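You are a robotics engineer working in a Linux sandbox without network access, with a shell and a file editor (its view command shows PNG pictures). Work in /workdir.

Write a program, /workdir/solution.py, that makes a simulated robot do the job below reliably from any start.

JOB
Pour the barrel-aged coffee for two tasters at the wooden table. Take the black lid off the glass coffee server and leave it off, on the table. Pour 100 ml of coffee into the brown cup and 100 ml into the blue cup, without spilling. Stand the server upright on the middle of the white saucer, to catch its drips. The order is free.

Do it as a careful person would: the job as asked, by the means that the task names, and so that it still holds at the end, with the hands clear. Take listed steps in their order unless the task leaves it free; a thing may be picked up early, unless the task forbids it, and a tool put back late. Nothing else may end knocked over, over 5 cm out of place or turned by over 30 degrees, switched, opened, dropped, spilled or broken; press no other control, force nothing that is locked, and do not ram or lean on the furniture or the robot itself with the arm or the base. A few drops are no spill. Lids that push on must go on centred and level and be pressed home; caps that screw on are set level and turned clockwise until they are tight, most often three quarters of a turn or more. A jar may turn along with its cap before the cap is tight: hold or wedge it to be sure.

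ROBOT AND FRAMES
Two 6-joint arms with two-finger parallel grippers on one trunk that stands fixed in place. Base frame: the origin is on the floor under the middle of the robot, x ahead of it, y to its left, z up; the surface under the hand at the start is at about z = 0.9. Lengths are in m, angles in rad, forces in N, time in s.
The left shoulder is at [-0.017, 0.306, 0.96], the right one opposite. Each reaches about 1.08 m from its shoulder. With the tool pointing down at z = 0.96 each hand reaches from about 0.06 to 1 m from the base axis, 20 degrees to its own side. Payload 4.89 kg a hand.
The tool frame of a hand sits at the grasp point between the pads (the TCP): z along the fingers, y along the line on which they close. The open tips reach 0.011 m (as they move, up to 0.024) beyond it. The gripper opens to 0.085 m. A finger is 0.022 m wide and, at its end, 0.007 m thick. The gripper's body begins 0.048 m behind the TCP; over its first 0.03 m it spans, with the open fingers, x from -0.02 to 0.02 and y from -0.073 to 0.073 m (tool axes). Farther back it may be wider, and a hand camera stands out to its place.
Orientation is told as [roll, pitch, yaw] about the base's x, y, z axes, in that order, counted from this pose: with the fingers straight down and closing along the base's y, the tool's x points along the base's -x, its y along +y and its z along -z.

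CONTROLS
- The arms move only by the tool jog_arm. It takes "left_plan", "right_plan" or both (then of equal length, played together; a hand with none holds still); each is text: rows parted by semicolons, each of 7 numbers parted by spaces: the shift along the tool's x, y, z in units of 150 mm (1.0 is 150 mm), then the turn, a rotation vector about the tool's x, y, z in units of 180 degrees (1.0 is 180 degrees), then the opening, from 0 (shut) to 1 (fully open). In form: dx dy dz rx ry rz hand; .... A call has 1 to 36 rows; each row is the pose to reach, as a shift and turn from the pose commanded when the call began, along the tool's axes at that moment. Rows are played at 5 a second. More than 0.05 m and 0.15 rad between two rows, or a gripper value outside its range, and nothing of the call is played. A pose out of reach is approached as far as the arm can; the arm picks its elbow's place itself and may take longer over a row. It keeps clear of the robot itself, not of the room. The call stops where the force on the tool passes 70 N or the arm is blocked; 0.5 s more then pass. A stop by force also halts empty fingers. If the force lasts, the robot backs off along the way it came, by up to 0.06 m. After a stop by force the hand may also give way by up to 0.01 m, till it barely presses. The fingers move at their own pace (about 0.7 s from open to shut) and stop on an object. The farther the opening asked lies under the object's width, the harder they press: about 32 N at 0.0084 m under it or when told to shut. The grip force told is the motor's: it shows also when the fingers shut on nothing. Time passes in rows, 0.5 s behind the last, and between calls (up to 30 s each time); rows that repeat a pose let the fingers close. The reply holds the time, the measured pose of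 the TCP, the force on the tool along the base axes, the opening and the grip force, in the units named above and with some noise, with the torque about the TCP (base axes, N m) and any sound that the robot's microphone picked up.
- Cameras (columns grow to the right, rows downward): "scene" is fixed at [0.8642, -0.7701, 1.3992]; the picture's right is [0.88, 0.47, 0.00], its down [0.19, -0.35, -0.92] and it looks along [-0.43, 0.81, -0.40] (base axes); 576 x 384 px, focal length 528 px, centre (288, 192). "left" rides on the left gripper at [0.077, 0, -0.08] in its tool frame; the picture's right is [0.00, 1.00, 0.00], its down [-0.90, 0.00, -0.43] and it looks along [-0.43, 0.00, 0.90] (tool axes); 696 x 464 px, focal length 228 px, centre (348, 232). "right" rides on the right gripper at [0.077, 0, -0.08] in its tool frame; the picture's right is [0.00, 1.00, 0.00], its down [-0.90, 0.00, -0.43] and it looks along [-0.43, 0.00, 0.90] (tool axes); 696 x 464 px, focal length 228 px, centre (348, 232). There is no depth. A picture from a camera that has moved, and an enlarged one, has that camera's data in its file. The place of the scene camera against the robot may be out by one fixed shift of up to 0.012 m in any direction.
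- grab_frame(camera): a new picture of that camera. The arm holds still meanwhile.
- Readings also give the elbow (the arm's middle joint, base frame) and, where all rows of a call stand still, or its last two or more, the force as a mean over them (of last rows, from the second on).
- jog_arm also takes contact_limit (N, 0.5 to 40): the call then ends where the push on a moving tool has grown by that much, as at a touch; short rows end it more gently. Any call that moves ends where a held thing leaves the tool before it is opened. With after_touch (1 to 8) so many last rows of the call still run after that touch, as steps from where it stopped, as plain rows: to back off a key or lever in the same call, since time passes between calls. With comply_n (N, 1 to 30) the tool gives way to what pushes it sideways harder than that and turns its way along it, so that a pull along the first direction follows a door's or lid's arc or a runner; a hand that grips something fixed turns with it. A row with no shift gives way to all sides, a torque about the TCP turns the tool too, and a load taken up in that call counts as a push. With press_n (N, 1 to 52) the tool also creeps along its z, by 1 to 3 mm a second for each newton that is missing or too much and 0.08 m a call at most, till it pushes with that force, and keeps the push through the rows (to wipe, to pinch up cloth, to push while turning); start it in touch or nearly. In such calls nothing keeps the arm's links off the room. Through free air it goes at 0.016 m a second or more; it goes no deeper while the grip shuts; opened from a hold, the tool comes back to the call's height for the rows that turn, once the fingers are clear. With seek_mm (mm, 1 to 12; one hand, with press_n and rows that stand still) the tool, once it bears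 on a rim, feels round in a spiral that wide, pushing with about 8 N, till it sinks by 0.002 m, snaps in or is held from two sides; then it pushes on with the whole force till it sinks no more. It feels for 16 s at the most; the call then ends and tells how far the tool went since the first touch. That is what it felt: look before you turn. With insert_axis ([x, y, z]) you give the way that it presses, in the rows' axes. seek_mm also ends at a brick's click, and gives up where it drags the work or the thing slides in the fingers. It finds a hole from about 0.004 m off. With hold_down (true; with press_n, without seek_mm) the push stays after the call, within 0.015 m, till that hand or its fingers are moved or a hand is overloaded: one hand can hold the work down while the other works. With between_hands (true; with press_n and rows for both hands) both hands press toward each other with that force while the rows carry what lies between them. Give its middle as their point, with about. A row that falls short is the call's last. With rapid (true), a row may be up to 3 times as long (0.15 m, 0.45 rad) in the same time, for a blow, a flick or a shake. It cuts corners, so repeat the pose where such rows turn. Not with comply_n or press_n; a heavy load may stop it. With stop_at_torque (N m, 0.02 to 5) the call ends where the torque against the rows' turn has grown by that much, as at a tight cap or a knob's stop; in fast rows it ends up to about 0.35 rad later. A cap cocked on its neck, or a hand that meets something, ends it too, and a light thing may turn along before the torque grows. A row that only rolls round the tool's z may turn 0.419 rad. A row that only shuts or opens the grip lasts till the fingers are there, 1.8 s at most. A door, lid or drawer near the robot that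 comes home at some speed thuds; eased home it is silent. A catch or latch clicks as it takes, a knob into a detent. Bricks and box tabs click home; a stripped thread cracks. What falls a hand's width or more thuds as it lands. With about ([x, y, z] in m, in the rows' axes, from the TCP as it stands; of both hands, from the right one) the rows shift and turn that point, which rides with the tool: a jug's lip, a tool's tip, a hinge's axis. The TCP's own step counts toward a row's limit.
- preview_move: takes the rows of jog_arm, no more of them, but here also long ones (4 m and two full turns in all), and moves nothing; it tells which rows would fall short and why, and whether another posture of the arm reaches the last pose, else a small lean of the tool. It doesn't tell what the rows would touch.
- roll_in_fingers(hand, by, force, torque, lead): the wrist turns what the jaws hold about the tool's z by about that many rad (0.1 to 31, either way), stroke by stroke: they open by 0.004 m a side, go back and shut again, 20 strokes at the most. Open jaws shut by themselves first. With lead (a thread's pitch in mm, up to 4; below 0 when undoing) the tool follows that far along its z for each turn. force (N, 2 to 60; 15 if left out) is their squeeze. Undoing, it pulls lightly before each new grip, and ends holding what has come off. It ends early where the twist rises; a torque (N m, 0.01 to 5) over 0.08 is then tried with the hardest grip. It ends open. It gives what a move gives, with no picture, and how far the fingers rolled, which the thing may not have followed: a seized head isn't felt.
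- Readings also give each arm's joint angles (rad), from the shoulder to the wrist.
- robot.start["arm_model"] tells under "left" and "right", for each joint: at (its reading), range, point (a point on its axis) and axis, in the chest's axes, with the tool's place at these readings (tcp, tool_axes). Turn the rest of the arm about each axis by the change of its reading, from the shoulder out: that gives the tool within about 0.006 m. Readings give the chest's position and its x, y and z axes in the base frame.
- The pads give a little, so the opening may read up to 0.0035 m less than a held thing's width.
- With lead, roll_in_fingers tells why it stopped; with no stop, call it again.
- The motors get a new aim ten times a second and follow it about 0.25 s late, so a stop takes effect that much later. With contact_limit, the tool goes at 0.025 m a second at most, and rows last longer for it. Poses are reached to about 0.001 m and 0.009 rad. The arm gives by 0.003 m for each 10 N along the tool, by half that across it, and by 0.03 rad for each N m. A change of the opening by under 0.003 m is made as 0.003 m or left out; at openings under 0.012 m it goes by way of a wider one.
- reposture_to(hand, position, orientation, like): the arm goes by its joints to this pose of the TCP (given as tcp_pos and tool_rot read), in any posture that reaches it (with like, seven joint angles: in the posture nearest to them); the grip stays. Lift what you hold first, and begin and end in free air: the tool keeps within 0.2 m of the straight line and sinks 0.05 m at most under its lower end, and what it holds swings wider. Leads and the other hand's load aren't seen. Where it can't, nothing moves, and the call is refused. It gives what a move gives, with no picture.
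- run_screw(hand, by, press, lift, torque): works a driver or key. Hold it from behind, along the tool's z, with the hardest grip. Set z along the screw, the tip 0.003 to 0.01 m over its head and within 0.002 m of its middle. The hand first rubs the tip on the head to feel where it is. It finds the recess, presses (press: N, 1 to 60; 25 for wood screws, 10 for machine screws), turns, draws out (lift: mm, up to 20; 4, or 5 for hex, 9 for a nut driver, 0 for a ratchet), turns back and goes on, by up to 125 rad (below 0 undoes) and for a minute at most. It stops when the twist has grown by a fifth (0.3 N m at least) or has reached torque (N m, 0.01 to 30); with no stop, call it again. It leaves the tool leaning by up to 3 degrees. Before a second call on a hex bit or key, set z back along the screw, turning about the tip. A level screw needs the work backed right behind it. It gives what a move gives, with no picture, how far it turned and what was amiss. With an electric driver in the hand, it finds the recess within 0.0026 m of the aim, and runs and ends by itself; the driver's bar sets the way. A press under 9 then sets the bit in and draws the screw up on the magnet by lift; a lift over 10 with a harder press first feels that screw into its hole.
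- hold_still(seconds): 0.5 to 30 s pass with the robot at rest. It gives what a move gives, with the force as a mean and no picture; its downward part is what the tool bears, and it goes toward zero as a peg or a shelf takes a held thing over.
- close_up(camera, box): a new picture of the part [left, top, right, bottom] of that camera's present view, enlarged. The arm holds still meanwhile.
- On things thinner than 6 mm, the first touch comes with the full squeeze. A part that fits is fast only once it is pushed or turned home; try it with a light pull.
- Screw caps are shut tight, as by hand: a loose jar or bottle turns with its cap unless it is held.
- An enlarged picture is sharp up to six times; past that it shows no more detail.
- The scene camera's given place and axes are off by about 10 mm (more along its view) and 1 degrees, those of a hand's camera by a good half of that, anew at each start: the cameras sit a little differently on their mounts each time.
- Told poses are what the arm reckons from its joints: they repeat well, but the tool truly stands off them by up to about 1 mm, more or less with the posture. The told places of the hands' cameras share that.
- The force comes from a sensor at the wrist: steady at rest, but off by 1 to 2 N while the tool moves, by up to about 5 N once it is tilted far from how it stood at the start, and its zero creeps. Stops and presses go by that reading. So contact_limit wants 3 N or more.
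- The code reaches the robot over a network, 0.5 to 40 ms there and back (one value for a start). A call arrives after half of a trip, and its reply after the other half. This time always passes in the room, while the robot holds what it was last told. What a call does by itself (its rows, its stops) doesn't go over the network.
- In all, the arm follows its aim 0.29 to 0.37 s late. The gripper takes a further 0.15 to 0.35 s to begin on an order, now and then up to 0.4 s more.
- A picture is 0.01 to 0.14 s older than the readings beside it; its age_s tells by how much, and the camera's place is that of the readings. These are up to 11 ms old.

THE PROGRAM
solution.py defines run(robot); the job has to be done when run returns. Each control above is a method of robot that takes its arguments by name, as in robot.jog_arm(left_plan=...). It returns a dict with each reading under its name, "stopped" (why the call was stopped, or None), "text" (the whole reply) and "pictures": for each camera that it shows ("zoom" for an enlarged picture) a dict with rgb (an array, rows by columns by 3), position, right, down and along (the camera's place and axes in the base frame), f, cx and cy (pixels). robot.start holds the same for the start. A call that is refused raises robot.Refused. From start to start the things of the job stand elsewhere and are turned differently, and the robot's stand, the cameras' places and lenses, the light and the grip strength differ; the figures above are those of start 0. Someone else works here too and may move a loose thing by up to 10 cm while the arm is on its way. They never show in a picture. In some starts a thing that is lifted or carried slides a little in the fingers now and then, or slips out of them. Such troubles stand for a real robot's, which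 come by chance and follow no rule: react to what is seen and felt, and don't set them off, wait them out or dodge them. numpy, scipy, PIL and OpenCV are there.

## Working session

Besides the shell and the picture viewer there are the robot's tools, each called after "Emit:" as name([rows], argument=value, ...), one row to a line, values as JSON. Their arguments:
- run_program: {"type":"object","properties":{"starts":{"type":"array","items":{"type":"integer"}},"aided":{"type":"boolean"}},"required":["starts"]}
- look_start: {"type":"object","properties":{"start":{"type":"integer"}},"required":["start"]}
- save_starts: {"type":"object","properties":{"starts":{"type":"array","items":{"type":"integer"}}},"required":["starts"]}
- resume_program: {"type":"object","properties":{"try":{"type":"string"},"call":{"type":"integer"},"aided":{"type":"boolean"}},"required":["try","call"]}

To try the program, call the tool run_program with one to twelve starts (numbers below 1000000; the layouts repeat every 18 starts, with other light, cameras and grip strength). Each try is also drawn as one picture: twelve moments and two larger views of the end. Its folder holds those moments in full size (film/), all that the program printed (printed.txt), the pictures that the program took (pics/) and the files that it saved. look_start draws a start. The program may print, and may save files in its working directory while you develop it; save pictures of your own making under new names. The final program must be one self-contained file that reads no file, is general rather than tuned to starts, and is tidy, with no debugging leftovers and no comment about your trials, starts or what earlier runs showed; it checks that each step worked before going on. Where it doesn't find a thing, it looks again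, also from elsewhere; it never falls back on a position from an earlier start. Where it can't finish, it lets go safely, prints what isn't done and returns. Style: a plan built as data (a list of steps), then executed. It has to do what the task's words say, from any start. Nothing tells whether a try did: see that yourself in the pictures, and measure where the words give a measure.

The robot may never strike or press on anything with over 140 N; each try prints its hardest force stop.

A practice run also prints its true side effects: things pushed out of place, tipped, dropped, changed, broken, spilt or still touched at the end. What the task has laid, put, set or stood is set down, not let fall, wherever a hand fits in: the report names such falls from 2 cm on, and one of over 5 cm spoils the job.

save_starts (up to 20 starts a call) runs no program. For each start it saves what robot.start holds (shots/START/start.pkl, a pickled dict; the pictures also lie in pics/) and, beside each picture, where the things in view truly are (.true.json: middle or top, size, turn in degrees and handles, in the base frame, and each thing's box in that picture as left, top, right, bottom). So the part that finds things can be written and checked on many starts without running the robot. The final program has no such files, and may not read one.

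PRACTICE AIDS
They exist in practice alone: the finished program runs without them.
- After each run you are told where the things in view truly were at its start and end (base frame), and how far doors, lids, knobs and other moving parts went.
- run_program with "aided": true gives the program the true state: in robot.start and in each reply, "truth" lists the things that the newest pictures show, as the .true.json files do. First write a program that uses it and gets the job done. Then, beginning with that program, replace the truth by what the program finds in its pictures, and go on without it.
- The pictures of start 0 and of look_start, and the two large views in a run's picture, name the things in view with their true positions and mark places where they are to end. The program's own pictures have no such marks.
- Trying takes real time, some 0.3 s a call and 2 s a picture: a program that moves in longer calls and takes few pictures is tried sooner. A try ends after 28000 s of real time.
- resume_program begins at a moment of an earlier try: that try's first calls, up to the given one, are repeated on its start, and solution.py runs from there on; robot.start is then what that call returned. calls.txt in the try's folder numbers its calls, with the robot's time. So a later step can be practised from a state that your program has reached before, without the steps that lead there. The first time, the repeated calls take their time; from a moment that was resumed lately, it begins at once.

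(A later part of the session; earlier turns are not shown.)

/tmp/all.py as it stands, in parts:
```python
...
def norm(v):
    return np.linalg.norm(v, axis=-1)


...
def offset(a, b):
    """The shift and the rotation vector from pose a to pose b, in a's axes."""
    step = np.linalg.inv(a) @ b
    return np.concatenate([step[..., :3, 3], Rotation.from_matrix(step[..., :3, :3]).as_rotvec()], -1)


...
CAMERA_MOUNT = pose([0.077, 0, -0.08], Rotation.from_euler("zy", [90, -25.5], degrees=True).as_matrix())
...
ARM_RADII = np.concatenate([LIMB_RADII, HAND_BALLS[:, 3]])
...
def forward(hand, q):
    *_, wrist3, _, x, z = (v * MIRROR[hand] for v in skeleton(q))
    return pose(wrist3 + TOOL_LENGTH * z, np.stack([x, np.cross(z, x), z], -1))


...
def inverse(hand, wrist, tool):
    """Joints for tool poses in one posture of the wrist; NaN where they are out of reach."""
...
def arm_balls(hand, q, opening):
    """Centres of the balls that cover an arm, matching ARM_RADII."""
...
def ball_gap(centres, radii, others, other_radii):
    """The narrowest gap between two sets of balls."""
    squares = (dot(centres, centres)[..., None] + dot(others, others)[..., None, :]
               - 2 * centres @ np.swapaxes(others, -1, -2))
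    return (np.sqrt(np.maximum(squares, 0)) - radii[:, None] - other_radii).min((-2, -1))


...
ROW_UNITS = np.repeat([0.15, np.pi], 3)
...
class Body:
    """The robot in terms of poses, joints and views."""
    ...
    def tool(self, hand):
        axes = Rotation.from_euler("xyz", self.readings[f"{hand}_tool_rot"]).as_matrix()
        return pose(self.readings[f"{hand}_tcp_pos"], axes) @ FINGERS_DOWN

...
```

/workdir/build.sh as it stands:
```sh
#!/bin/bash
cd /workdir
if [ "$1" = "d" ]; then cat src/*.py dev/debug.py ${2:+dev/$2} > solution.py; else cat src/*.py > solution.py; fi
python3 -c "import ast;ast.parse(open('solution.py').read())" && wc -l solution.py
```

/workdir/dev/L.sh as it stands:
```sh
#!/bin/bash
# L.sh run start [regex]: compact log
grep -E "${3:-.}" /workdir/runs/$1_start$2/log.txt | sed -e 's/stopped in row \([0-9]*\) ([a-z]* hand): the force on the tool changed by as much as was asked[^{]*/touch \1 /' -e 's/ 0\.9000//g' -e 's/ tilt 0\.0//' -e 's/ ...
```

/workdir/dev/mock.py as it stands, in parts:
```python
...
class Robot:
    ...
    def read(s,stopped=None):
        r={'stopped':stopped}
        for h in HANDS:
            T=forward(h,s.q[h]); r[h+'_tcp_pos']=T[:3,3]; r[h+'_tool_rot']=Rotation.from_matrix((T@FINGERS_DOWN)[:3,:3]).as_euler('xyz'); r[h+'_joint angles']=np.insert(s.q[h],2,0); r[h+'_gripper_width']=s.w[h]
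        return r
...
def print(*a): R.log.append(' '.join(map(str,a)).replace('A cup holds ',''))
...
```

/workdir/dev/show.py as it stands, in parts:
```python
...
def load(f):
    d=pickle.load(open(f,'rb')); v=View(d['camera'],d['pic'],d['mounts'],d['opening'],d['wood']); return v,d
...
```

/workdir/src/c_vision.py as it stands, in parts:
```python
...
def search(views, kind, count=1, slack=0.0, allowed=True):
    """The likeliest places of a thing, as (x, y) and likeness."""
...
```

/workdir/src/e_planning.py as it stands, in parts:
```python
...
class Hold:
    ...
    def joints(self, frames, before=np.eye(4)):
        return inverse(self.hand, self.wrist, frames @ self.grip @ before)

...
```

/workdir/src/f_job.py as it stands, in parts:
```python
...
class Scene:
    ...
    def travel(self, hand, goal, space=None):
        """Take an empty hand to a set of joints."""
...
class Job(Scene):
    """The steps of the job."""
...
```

```bash
cd /workdir && W=420 dev/L.sh 024 3 | grep -v ' ml ' | tail -32; echo; W=520 dev/L.sh 024 7 'TEXT|carry|reach_h' | head -9
```

```text
[116 254s] stands left 1 0.4603 0.1505 az -33.7 share 0.76 moved [0.1 0.4 0. ] [ 0. 0. -0.] T(0.4596 0.1503 az -34 tilt 0)
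[118 258s] grip left 0.021 -> 0.0216 [0.5483, 0.1513, 1.0013] [0.7, 1.3, 1.8]
[120 262s] grip left 0 -> 0.0108 [0.5322, 0.1226, 0.9867] [1.1, 0.9, 1.1]
[121 264s] grip left 0.0145 -> 0.0144 [0.5322, 0.1226, 0.9867] [0.7, 1.6, 0.9]
[123 268s] grip left 0 -> 0.0108 [0.5278, 0.1152, 0.9835] [1.5, 1.1, 2.1]
[126 272s] held left 1 0.4580 0.1561 0.9923 az -23.5 tilt 14.3 share 0.26 moved [-5.4 4. -7. ] [13.8 -4.4 10.8] T(0.4596 0.1493 0.9980 az -34 tilt 1)
[126 272s] > carry 0.2724 0.3230 0.9910 az -170.0
[128 284s] > watch right cup 0.3433 0.3355 az 0.0
[130 289s] fit cup 1 0.3419 0.3348 az 0.0 share 0.89 moved [-1.386 -0.607 0. ] [0. 0. 0.] T(0.2811 0.0610 az -58 tilt 0) T(0.3425 0.3348 az -79 tilt 0)
[131 289s] held left 1 0.2702 0.3236 0.9897 az -169.5 tilt 1.2 share 0.52 moved [ 1.3 -0.3 -1. ] [ 0.1 -1.2 0.4] T(0.2711 0.3240 0.9890 az -170 tilt 1)
[156 346s] > carry 0.9417 0.0545 0.9990 az 130.0
[159 362s] > watch right saucer 0.9417 0.0545 az 0.0
[161 368s] fit saucer 1 0.9413 0.0552 az 0.0 share 0.64 moved [-0.441 0.718 0. ] [0. 0. 0.] T(0.9420 0.0550 az -122 tilt 0)
[161 368s] > set_down 0.9413 0.0552 0.9090 az 130.0
[162 368s] held left 1 0.9371 0.0529 1.0013 az 130.7 tilt 3.1 share 0.43 moved [2.5 3.1 0.6] [ 2.6 -2.1 1.1] T(0.9411 0.0532 1.0000 az 129 tilt 1)
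[164 372s] STOP touch 7 {'left': ([0.8866, 0.109, 0.9911], [1.6, -1.0, -1.4], 0.0108)}
[164 372s] > let_go ('left', 1, None)
[165 374s] grip left 0.0145 -> 0.0144 [0.8862, 0.1091, 0.9911] [1.9, -0.5, 0.7]
[167 377s] grip left 0.021 -> 0.0212 [0.8805, 0.1036, 0.9942] [0.6, 0.6, -0.5]
[169 382s] grip left 0.085 -> 0.084 [0.84, 0.0667, 1.0136] [12.5, 1.1, -2.9]
[170 382s] stands left 1 0.9467 0.0583 0.9090 az 134.9 share 0.39 moved [-1.1 -6.2 0. ] [0. 0. 4.9] T(0.9448 0.0569 0.9080 az 134 tilt 2)
[171 382s] fit saucer 1 0.9411 0.0560 az 0.0 share 0.68 moved [-0.113 0.826 0. ] [0. 0. 0.] T(0.9420 0.0560 az -120 tilt 0)
[172 383s] STOP stopped in row 2 (left hand): the arm was blocked (arm near the robot's body); the commanded pose is {'left': ([0.8424, 0.0674, 1.0204], [17.3, -2.7, -4.4], 0.084)}
[173 384s] STOP stopped in row 2 (left hand): the arm was blocked (arm near the robot's body); the commanded pose is {'left': ([0.846, 0.0682, 1.0273], [25.8, -4.7, -8.0], 0.0836)}
[174 385s] TEXT time: 384.8 | left_tcp_pos: [0.8442, 0.0673, 1.0449] | left_tool_rot: [-0.363, 1.168, -2.794] | left_contact_force: [30.0, -6.0, -9.2] | left_moment: [0.25, 0.13, 1.19] | left_gripper_width: 0.0832 | left_finger_force: 0.0 | left_joint angles: [0.515, 0.934, 0.0, 1.005, 2.609, 2.655, -2.45] | left_elbow: [0.354, 0.2449, 1.2128] | left hand out of [('left', array([ 0.515, 0.934, 1.005, 2.609, 2.655, -2
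[175 386s] TEXT time: 385.6 | left_tcp_pos: [0.846, 0.0682, 1.0482] | left_tool_rot: [-0.358, 1.183, -2.779] | left_contact_force: [29.4, -4.3, -9.2] | left_moment: [0.24, 0.05, 0.95] | left_gripper_width: 0.0832 | left_finger_force: 0.0 | left_joint angles: [0.517, 0.942, 0.0, 0.99, 2.608, 2.672, -2.445] | left_elbow: [0.356, 0.2441, 1.2101] | left hand out of [('left', array([ 0.517, 0.942, 0.99 , 2.608, 2.672, -2.
[176 386s] TEXT time: 386.5 | left_tcp_pos: [0.8418, 0.0681, 1.0535] | left_tool_rot: [-0.368, 1.169, -2.812] | left_contact_force: [20.6, 2.9, 14.9] | left_moment: [-0.06, 2.54, 0.15] | left_gripper_width: 0.084 | left_finger_force: 0.0 | left_joint angles: [0.515, 0.918, 0.0, 1.018, 2.625, 2.651, -2.473] | left_elbow: [0.3501, 0.2469, 1.2179] | left hand out o [('left', array([ 0.515, 0.918, 1.018, 2.625, 2.651, -2
[177 387s] STOP stopped in row 1 (left hand): the arm was blocked (arm near the robot's body); the commanded pose is {'left': ([0.8448, 0.0693, 1.0532], [19.4, -5.5, -9.1], 0.0836)}
[178 388s] STOP stopped in row 2 (left hand): the arm was blocked (arm near the robot's body); the commanded pose is {'left': ([0.8534, 0.0709, 1.0542], [35.9, -9.3, -15.4], 0.0832)}
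[179 389s] STOP stopped in row 1 (left hand): the force on the tool passed its limit at 139 N (the readings are from {'left': ([0.8619, 0.0721, 1.0489], [151.9, -45.9, 54.3], 0.084)}
[180 391s] STOP stopped in row 2 (left hand): the force on the tool passed its limit at 284 N (the readings are from {'left': ([0.903, 0.0911, 1.0114], [139.9, 8.7, -23.4], 0.0732)}
[181 394s] STOP stopped in row 1 (left hand): the force on the tool passed its limit at 236 N (the readings are from {'left': ([0.9324, 0.1594, 1.0627], [27.8, 14.8, 0.0], 0.006)}

[35 84s] > reach_handle ('left', -1, (-1, 16, 0))
[51 116s] > carry 0.8365 -0.1378 0.9910 az 60.0
[96 209s] > carry 0.6600 -0.0900 0.9900 az 20.0
[110 240s] > reach_handle ('right', 1, (-1, 16, 0))
[124 270s] > carry 1.0157 -0.0000 1.0160 az 100.0
[125 273s] TEXT time: 272.9 | left_tcp_pos: [0.4757, 0.408, 1.3891] | left_tool_rot: [0.005, 1.443, -2.843] | left_contact_force: [-1.6, 0.5, -2.6] | left_moment: [0.16, -0.36, -0.19] | left_gripper_width: 0.0851 | left_finger_force: 0.0 | left_joint angles: [-0.309, -0.45, 0.0, 1.553, -0.597, -1.557, -0.002] | left_elbow: [-0.114, 0.3569, 1.343] | right_tcp_pos [('right', array([ 0.621, 0.899, 0.874, 1.817, 2.862, -1.456]))]
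[125 273s] ! carry: the right arm fell short of its aim
[125 273s] > carry 1.0157 -0.0000 1.0160 az 100.0
[126 274s] TEXT time: 274.1 | left_tcp_pos: [0.4757, 0.408, 1.3891] | left_tool_rot: [0.005, 1.443, -2.843] | left_contact_force: [-1.6, 0.4, -2.7] | left_moment: [0.17, -0.36, -0.17] | left_gripper_width: 0.0851 | left_finger_force: 0.0 | left_joint angles: [-0.309, -0.45, 0.0, 1.553, -0.597, -1.557, -0.002] | left_elbow: [-0.114, 0.3569, 1.343] | right_tcp_pos [('right', array([ 0.621, 0.899, 0.874, 1.817, 2.862, -1.456]))]
```

View /workdir/runs/024_start3/film.png

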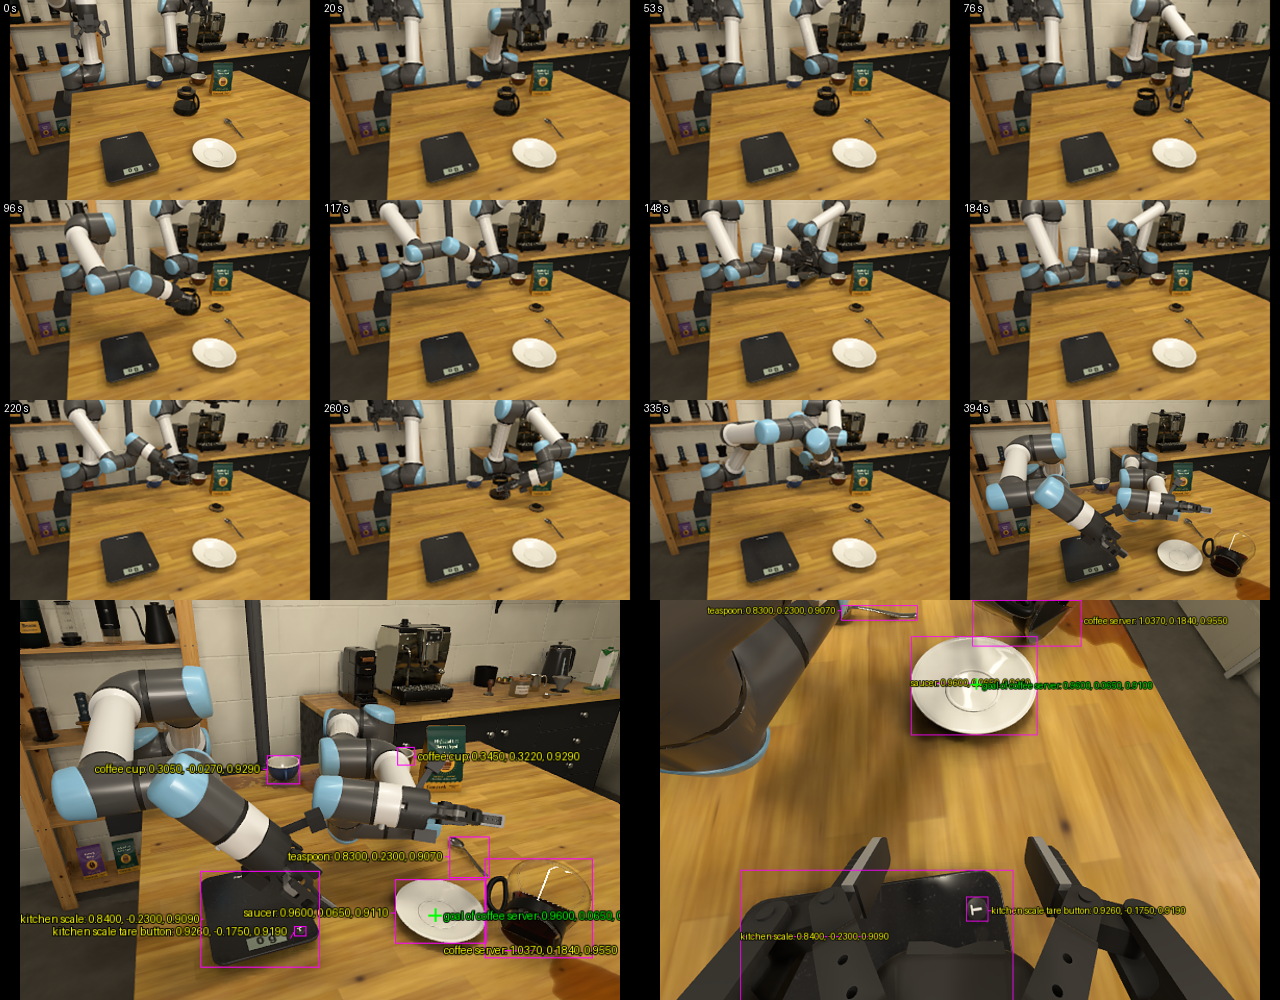

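```bash
cd /workdir && cat > dev/y4.py <<'EOF'

def run(robot):
    body = Body(robot); hand = 'right'
    print(body.joints(hand), robot.start['text'][-400:])
    q = body.joints(hand)
    for dq in ([0, 0, 0, 0, 0.05, 0], [0, 0, 0, 0, -0.3, 0], [0, 0, 0, 1.5, 0, -1.5]):
        way = forward(hand, np.linspace(q, q + dq, 12)[1:])
        rows = np.column_stack([offset(body.tool(hand), way) / ROW_UNITS, np.zeros(len(way))])
        r = robot.preview_move(right_plan=";".join(" ".join(f"{value:.5f}" for value in row) for row in rows))
        print(dq, {k: v for k, v in r.items() if k != 'truth'})
EOF
./build.sh d y4.py
```

```text
1520 solution.py
```

Emit:
resume_program(try="024_start7", call=125)

```text
start 7: the program ran to its end; ended at 273 s after 3 calls; force stops 0; side effects: server is still touched; picture: runs/025_start7/film.png
truly, at the start (base frame, m): coffee server middle [0.797, 0.154, 0.96], turned -128.0 degrees; coffee cup middle [1.036, -0.084, 0.929], turned 116.0 degrees; coffee cup middle [0.791, -0.21, 0.929], turned 40.0 degrees; saucer middle [0.385, -0.077, 0.91], turned -128.0 degrees; teaspoon middle [0.57, -0.33, 0.907], turned -6.0 degrees; kitchen scale tare button middle [0.474, 0.075, 0.919], slid to -0.0 (shut 0.0, open 0.002); kitchen scale middle [0.56, 0.13, 0.909], turned -90.0 degrees
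truly, at the end (base frame, m): coffee server middle [0.734, -0.066, 1.062], turned -147.0 degrees; coffee cup middle [1.036, -0.084, 0.929], turned 116.0 degrees; coffee cup middle [0.791, -0.21, 0.929], turned 40.0 degrees; saucer middle [0.385, -0.077, 0.91], turned -128.0 degrees; server lid middle [0.759, -0.016, 0.911], turned -128.0 degrees; kitchen scale middle [0.56, 0.13, 0.909], turned -90.0 degrees; kitchen scale tare button middle [0.474, 0.075, 0.919], slid to -0.0 (shut 0.0, open 0.002); teaspoon middle [0.57, -0.33, 0.907], turned -6.0 degrees
truly, parts that move: kitchen scale tare button slides from 0 (shut) to 2 (open) mm: -0 at the start, -0 to -0 on the way, -0 at the end
[ 0.621  0.899  0.874  1.817  2.862 -1.456] .621, 0.899, 0.0, 0.874, 1.817, 2.862, -1.456]
right_elbow: [0.3262, -0.2211, 1.225]
right hand out of reach, approached as far as the arm can: row 5 (row 5: the arm would meet the robot's body; short by 0.007 m and 0.035 rad)
right joints allow a turn about the tool's z of: [2.094, 0.0]
chest position: [0.0001, 0.0001, 0.9599]
chest axes: [[1.0, 0.0, -0.0001], [0.0, 1.0, 0.0], [0.0001, 0.0, 1.0]]
[0, 0, 0, 0, 0.05, 0] {'stopped': None, 'text': "right hand would fall short: row 4, 5, 6, 7, 8, 9, 10, 11 (row 4: the arm would meet the robot's body; short by 0.003 m and 0.017 rad; no clear posture reaches the last pose from here; it does with the tool turned by [0.0, -0.07, 0.244] rad about the base axes)", 'right hand would fall short': "row 4, 5, 6, 7, 8, 9, 10, 11 (row 4: the arm would meet the robot's body; short by 0.003 m and 0.017 rad; no clear posture reaches the last pose from here; it does with the tool turned by [0.0, -0.07, 0.244] rad about the base axes)", 'pictures': {}}
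[0, 0, 0, 0, -0.3, 0] {'stopped': None, 'text': 'every row is in reach', 'every row is in reach': '', 'pictures': {}}
[0, 0, 0, 1.5, 0, -1.5] {'stopped': None, 'text': "right hand would fall short: row 1, 2, 3, 4, 5, 6, 7, 8, 9, 10, 11 (row 1: the arm would meet the robot's body; short by 0.016 m and 0.035 rad; another posture of the arm reaches the last pose)", 'right hand would fall short': "row 1, 2, 3, 4, 5, 6, 7, 8, 9, 10, 11 (row 1: the arm would meet the robot's body; short by 0.016 m and 0.035 rad; another posture of the arm reaches the last pose)", 'pictures': {}}
```

```bash
cd /workdir && cat > dev/y4.py <<'EOF'

import re
def run(robot):
    job = Job(robot); body = job.body; hand = 'right'; out = []
    job.travel('left', np.array([-0.45, -0.6, 1.3, 1.1, 1.57, 0]))
    job.travel(hand, np.array([0.0, 0.1, 1.0, 1.1, 1.57, 0]))
    q = body.joints(hand)
    def probe(qs):
        rows = np.column_stack([offset(body.tool(hand), forward(hand, qs)) / ROW_UNITS, np.zeros(len(qs)) + 0.13])
        t = robot.preview_move(right_plan=";".join(" ".join(f"{value:.5f}" for value in row) for row in rows))['text']
        m = re.search(r'\(row (\d+): ([^;]*)', t)
        out.append((qs, int(m.group(1)) - 1 if m else None, m.group(2) if m else t))
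    for q3 in (-0.6, 0.5, 1.6, 2.7, 3.8):
        for q5 in np.arange(-3, 3.01, 0.5):
            a = q.copy(); a[3] = np.clip(q3, -0.6, 2.2); a[5] = q5; a[4] = 0.9; b = a.copy(); b[3] = q3; c = b.copy(); c[4] = 2.93
            probe(np.concatenate([np.linspace(q, a, 7)[1:], np.linspace(a, b, 4)[1:], np.linspace(b, c, 28)[1:]]))
    _pk.dump(out, open('probe.pkl', 'wb'))
EOF
./build.sh d y4.py
```

```text
1527 solution.py
```

Emit:
run_program(starts=[0])

```text
start 0: the program ran to its end; ended at 7 s after 67 calls; force stops 0; side effects: none; picture: runs/026_start0/film.png
truly, at the start (base frame, m): coffee server middle [0.525, -0.283, 0.96], turned 171.0 degrees; coffee cup middle [0.336, -0.238, 0.929], turned 143.0 degrees; coffee cup middle [0.36, 0.107, 0.929], turned -69.0 degrees; saucer middle [0.718, 0.096, 0.91], turned -116.0 degrees; server lid middle [0.514, -0.282, 1.017], turned 171.0 degrees; coffee bag middle [0.508, 0.242, 0.992], turned 71.0 degrees
truly, at the end (base frame, m): coffee server middle [0.525, -0.283, 0.96], turned 171.0 degrees; coffee cup middle [0.336, -0.238, 0.929], turned 143.0 degrees; coffee cup middle [0.36, 0.107, 0.929], turned -69.0 degrees; saucer middle [0.718, 0.096, 0.91], turned -116.0 degrees; server lid middle [0.514, -0.282, 1.017], turned 171.0 degrees
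```

```bash
cd /workdir && cat > dev/probe.py <<'EOF'
exec(open('dev/show.py').read().split("def load")[0])
out=pickle.load(open('runs/026_start0/probe.pkl','rb'))
print({o[2] for o in out})
def g(q):
    c=arm_balls('right',q,0.011); r=ARM_RADII
    return ball_gap(c[...,29:,:],r[29:],c[...,:22,:],r[:22]), ball_gap(c[...,27:,:],r[27:],c[...,:17,:],r[:17])
for qs,k,t in out:
    G,old=g(qs)
    if k is None:
        if G.min()<0.005: print('ok  ',qs[-1,3:],'min %.0f'%(G.min()*1000))
    else: print('fail',qs[k,3:],k,'gap %.0f before %.0f old %.0f'%(G[k]*1000,G[:k].min()*1000 if k else 0,old[k]*1000),t[:22])
print(g(np.array([0.621,0.899,0.874,1.817,2.862,-1.456])))
EOF
python3 dev/probe.py
```

```text
{'joint 3 at its end (1 is at the shoulder)', 'joint 6 at its end (1 is at the shoulder)', "the arm would meet the robot's body", 'every row is in reach'}
fail [-0.6   1.73 -3.  ] 19 gap -1 before 13 old -1 the arm would meet the
fail [-0.6  1.8 -2.5] 20 gap 2 before 14 old 2 the arm would meet the
fail [-0.6   1.95 -2.  ] 22 gap -13 before -20 old -13 the arm would meet the
fail [-0.6   1.88 -1.5 ] 21 gap -54 before -51 old -54 the arm would meet the
fail [-0.6  1.8 -1. ] 20 gap -29 before -21 old -29 the arm would meet the
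fail [-0.6   1.73 -0.5 ] 19 gap 2 before 16 old 2 the arm would meet the
fail [-0.6   1.73  0.  ] 19 gap -2 before 11 old -2 the arm would meet the
fail [-0.6  1.8  0.5] 20 gap -3 before 9 old -3 the arm would meet the
fail [-0.6   1.95  1.  ] 22 gap -6 before -1 old -6 the arm would meet the
fail [-0.6   1.88  1.5 ] 21 gap -16 before -6 old -16 the arm would meet the
fail [-0.6   1.88  2.  ] 21 gap -16 before -6 old -16 the arm would meet the
fail [-0.6  0.9  2.5] 5 gap 93 before 92 old 98 joint 6 at its end (1 
fail [-0.6  0.9  3. ] 5 gap 92 before 91 old 98 joint 3 at its end (1 
fail [ 0.5   2.03 -3.  ] 23 gap 62 before 64 old 70 joint 6 at its end (1 
fail [ 0.5  2.7 -2.5] 32 gap 27 before 33 old 50 the arm would meet the
fail [ 0.5   2.63 -2.  ] 31 gap 32 before 39 old 54 the arm would meet the
fail [ 0.5   2.63 -1.5 ] 31 gap 26 before 26 old 47 the arm would meet the
fail [ 0.5   2.93 -1.  ] 35 gap -3 before -14 old 61 the arm would meet the
ok   [ 0.5   2.93 -0.5 ] min -45
ok   [0.5  2.93 0.  ] min -37
fail [0.5  2.85 0.5 ] 34 gap -5 before 1 old 6 the arm would meet the
fail [0.5  2.63 1.  ] 31 gap 31 before 39 old 50 the arm would meet the
fail [0.5  2.63 1.5 ] 31 gap 36 before 39 old 48 the arm would meet the
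fail [0.5  2.85 2.  ] 34 gap 16 before 17 old 56 the arm would meet the
ok   [0.5  2.93 2.5 ] min -1
fail [0.5 0.9 3. ] 5 gap 92 before 91 old 146 joint 6 at its end (1 
fail [ 1.6  0.9 -3. ] 5 gap 94 before 82 old 188 joint 3 at its end (1 
fail [ 1.6   2.63 -2.5 ] 31 gap 33 before 40 old 125 the arm would meet the
fail [ 1.6   2.63 -2.  ] 31 gap 32 before 40 old 119 the arm would meet the
fail [ 1.6   2.78 -1.5 ] 33 gap 25 before 26 old 114 the arm would meet the
ok   [ 1.6   2.93 -1.  ] min -14
ok   [ 1.6   2.93 -0.5 ] min -45
ok   [1.6  2.93 0.  ] min -37
fail [1.6 2.7 0.5] 32 gap 31 before 36 old 93 the arm would meet the
fail [1.6  2.63 1.  ] 31 gap 31 before 39 old 121 the arm would meet the
fail [1.6 2.7 1.5] 32 gap 30 before 38 old 116 the arm would meet the
fail [1.6  2.93 2.  ] 35 gap 16 before 16 old 114 the arm would meet the
ok   [1.6  2.93 2.5 ] min -1
fail [1.6  2.18 3.  ] 25 gap 48 before 54 old 130 joint 3 at its end (1 
fail [ 2.2  0.9 -3. ] 5 gap 94 before 82 old 193 joint 3 at its end (1 
fail [ 2.7  0.9 -2.5] 8 gap 102 before 82 old 186 joint 3 at its end (1 
fail [ 2.7   2.63 -2.  ] 31 gap 32 before 40 old 115 the arm would meet the
fail [ 2.7  2.7 -1.5] 32 gap 27 before 26 old 93 the arm would meet the
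fail [ 2.7   2.93 -1.  ] 35 gap -3 before -14 old 46 the arm would meet the
ok   [ 2.7   2.93 -0.5 ] min -45
ok   [2.7  2.93 0.  ] min -37
ok   [2.7  2.93 0.5 ] min 5
fail [2.7  2.63 1.  ] 31 gap 31 before 39 old 115 the arm would meet the
fail [2.7  2.63 1.5 ] 31 gap 38 before 44 old 115 the arm would meet the
fail [2.7 2.7 2. ] 32 gap 19 before 22 old 100 joint 3 at its end (1 
fail [2.7  2.25 2.5 ] 26 gap 37 before 42 old 136 joint 3 at its end (1 
fail [2.7  1.73 3.  ] 19 gap 68 before 71 old 162 joint 3 at its end (1 
fail [ 2.2  0.9 -3. ] 5 gap 94 before 82 old 193 joint 3 at its end (1 
fail [ 2.73  0.9  -2.5 ] 6 gap 102 before 82 old 185 joint 3 at its end (1 
fail [ 3.27  0.9  -2.  ] 7 gap 114 before 81 old 167 joint 3 at its end (1 
fail [ 3.8  0.9 -1.5] 8 gap 120 before 82 old 142 joint 3 at its end (1 
ok   [ 3.8   2.93 -1.  ] min -27
ok   [ 3.8   2.93 -0.5 ] min -45
fail [3.8  2.85 0.  ] 34 gap -27 before -16 old 36 the arm would meet the
fail [3.8 2.7 0.5] 32 gap 31 before 36 old 46 the arm would meet the
fail [3.8 2.4 1. ] 28 gap 57 before 66 old 68 joint 3 at its end (1 
fail [3.8 2.1 1.5] 24 gap 68 before 72 old 89 joint 3 at its end (1 
fail [3.8  1.88 2.  ] 21 gap 69 before 74 old 103 joint 3 at its end (1 
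fail [3.8  1.73 2.5 ] 19 gap 69 before 72 old 112 joint 6 at its end (1 
fail [3.8  1.65 3.  ] 18 gap 71 before 73 old 116 joint 6 at its end (1 
(np.float64(0.0179106616035059), np.float64(0.11609588088565567))
```

```bash
cd /workdir && cat > dev/t2.py <<'EOF'
exec(open('dev/show.py').read().split("def draw")[0])
v,d=load('runs/024_start3/v171_saucer.pkl'); T=v.told@np.linalg.inv(CAMERA_MOUNT)
v2,d=load('runs/024_start3/v170_server.pkl'); TL=v2.told@np.linalg.inv(CAMERA_MOUNT)
ql=inverse('left',1,TL); cl=arm_balls('left',ql,0.085); r=ARM_RADII; print(ql)
for w in (1,-1):
    q=inverse('right',w,T); c=arm_balls('right',q,0.085); print(w,q,ball_gap(c,r,cl,r))
D=norm(cl[29:,None]-cl[:22])-r[29:,None]-r[:22]; print(D.min(),np.unravel_index(D.argmin(),D.shape))
out=pickle.load(open('runs/026_start0/probe.pkl','rb'))
for qs,k,t in out[26:39]:
    c=arm_balls('right',qs,0.085); G=ball_gap(c[...,29:,:],r[29:],c[...,:22,:],r[:22])
    print(qs[-1,5],k,(G[k-1:k+1]*1000).round() if k else G.min()*1000,t[:10])
EOF
python3 dev/t2.py
```

```text
[ 0.52  0.97  1.05  2.75  2.67 -2.47]
1 [0.01 0.92 0.8  1.88 0.88 1.81] 0.07289992375230453
-1 [nan nan nan nan nan nan] nan
0.021473861806944397 (np.int64(6), np.int64(19))
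-3.0 5 [100.  94.] joint 3 at
-2.5 31 [32. 25.] the arm wo
-2.0 31 [32. 23.] the arm wo
-1.5 33 [27. 19.] the arm wo
-1.0 None -14.119731673420103 every row 
-0.5 None -44.652033332131424 every row 
0.0 None -36.60079636238592 every row 
0.5 32 [29. 24.] the arm wo
1.0 31 [30. 22.] the arm wo
1.5 32 [32. 23.] the arm wo
2.0 35 [16. 16.] the arm wo
2.5 None -1.0935610774783013 every row 
3.0 25 [54. 48.] joint 3 at
```

```bash
cd /workdir && W=170 dev/L.sh 024 14 'held|ml|reach_h|grip' | sed -n '3,26p'; W=170 dev/L.sh 024 3 'held|ml|reach_h' | sed -n '1,22p'; python3 dev/show.py runs/024_start3/v126_server.pkl runs/024_start3/v162_server.pkl
```

```text
[35 82s] > reach_handle ('left', 1, (1, 30, 0))
[42 97s] grip left 0.021 -> 0.0212 [0.8551, 0.1333, 1.0067] [0.2, -3.0, 0.0]
[44 102s] grip left 0 -> 0.0104 [0.8853, 0.1455, 0.9892] [0.5, -4.5, 1.3]
[45 104s] grip left 0.0145 -> 0.0148 [0.8854, 0.1455, 0.9893] [-0.1, -2.6, -0.4]
[47 108s] grip left 0 -> 0.0104 [0.8901, 0.1475, 0.985] [0.2, -3.5, 0.6]
[50 112s] held left 1 0.8690 0.2183 0.9994 az -64.8 tilt 2.4 share 0.50 moved [ 2.3 3. -0.4] [ 0.4 -2.1 -1.2] T(0.8683 0.2208 0.9950 az -60 tilt 2)
[54 124s] held left 1 0.7411 -0.0465 0.9902 az -89.0 tilt 0.6 share 0.49 moved [ 1.2 0.3 -0. ] [ 0.8 -0.3 0.5] T(0.7428 -0.0458 0.9860 az -84 tilt 1)
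[55 124s] ml 0.0 tilt 0.56 [1] w 0.0108 off [array([ 2., 1., -3.])]
[58 133s] ml 0.0 tilt 45.26 [44] w 0.0104 off [array([ 4., -1., -2.])]
[60 136s] ml 0.0 tilt 48.86 [48] w 0.0104 off [array([ 4., -1., -2.])]
[62 139s] ml 0.0 tilt 52.28 [51] w 0.0104 off [array([ 5., -1., -2.])]
[64 143s] ml 0.0 tilt 55.94 [55] w 0.0104 off [array([ 4., -1., -2.])]
[66 146s] ml 0.0 tilt 59.21 [58] w 0.0104 off [array([ 5., -1., -2.])]
[68 149s] ml 0.0 tilt 62.68 [61] w 0.0104 off [array([ 5., -1., -2.])]
[70 153s] ml 41.2 tilt 66.43 [65] w 0.0104 off [array([ 4., -1., -2.])]
[72 158s] ml 46.2 tilt 66.43 [65] w 0.0104 off [array([ 4., -1., -2.])]
[74 161s] ml 86.5 tilt 69.45 [68] w 0.0104 off [array([ 4., -1., -2.])]
[76 166s] ml 79.1 tilt 69.54 [68] w 0.0104 off [array([ 4., -0., -2.])]
[78 169s] ml 100.3 tilt 70.98 [69] w 0.0104 off [array([ 5., -1., -2.])]
[80 174s] ml 93.8 tilt 70.98 [69] w 0.0104 off [array([ 5., -1., -2.])]
[82 176s] ml 105.3 tilt 71.36 [70] w 0.0104 off [array([ 5., -1., -2.])]
[84 181s] ml 98.1 tilt 71.36 [70] w 0.0104 off [array([ 5., -1., -2.])]
[90 201s] held left 1 0.9644 -0.0995 1.0155 az -112.1 tilt 0.6 share 0.50 moved [-2.2 2. -0.4] [-0.7 0.4 -2.1] T(0.9653 -0.1012 1.0130 az -107 tilt 0)
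[91 201s] ml 0.0 tilt 0.60 [0] w 0.0104 off [array([ 1., -2., -2.])]
[35 80s] > reach_handle ('right', 1, (1, 30, 0))
[51 110s] held right 1 0.6220 0.1088 0.9988 az 15.9 tilt 2.4 share 0.57 moved [ 1.8 2.7 -1.2] [ 0.2 -2.1 -1.9] T(0.6205 0.1080 0.9950 az 21 tilt 2)
[57 130s] held right 1 0.3492 0.0849 0.9920 az 19.6 tilt 0.4 share 0.39 moved [0.6 0.2 0.3] [ 0.1 -0.5 -0.8] T(0.3498 0.0840 0.9900 az 26 tilt 0)
[58 130s] ml 0.0 tilt 0.36 [0] w 0.0108 off [array([ 0., 1., -2.])]
[61 138s] ml 0.0 tilt 45.72 [45] w 0.0108 off [array([ 1., 1., -1.])]
[63 141s] ml 0.0 tilt 48.67 [48] w 0.0108 off [array([ 2., 2., -1.])]
[65 145s] ml 0.0 tilt 52.30 [52] w 0.0108 off [array([ 2., 2., -1.])]
[67 148s] ml 0.0 tilt 55.77 [55] w 0.0108 off [array([ 1., 1., -1.])]
[69 151s] ml 0.0 tilt 59.23 [58] w 0.0108 off [array([ 1., 2., -1.])]
[71 154s] ml 7.0 tilt 62.70 [62] w 0.0108 off [array([ 1., 1., -0.])]
[73 160s] ml 11.5 tilt 62.70 [62] w 0.0108 off [array([ 1., 1., -0.])]
[75 163s] ml 49.8 tilt 66.35 [65] w 0.0108 off [array([ 2., 2., -0.])]
[77 168s] ml 57.0 tilt 66.35 [65] w 0.0108 off [array([ 2., 2., -0.])]
[79 171s] ml 90.7 tilt 69.14 [68] w 0.0108 off [array([ 1., 1., -0.])]
[81 176s] ml 84.9 tilt 69.14 [68] w 0.0108 off [array([ 1., 2., -0.])]
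[83 179s] ml 98.6 tilt 69.98 [69] w 0.0108 off [array([ 2., 1., -0.])]
[85 184s] ml 92.2 tilt 69.98 [69] w 0.0108 off [array([ 2., 1., -0.])]
[87 186s] ml 104.8 tilt 70.52 [69] w 0.0108 off [array([ 1., 1., -1.])]
[89 191s] ml 97.5 tilt 70.52 [69] w 0.0108 off [array([ 1., 1., -1.])]
[91 194s] ml 97.0 tilt 70.52 [69] w 0.0108 off [array([ 1., 1., -1.])]
[93 196s] ml 110.9 tilt 71.15 [70] w 0.0108 off [array([ 1., 2., -0.])]
[95 201s] ml 104.2 tilt 71.15 [70] w 0.0108 off [array([ 1., 2., -0.])]
```

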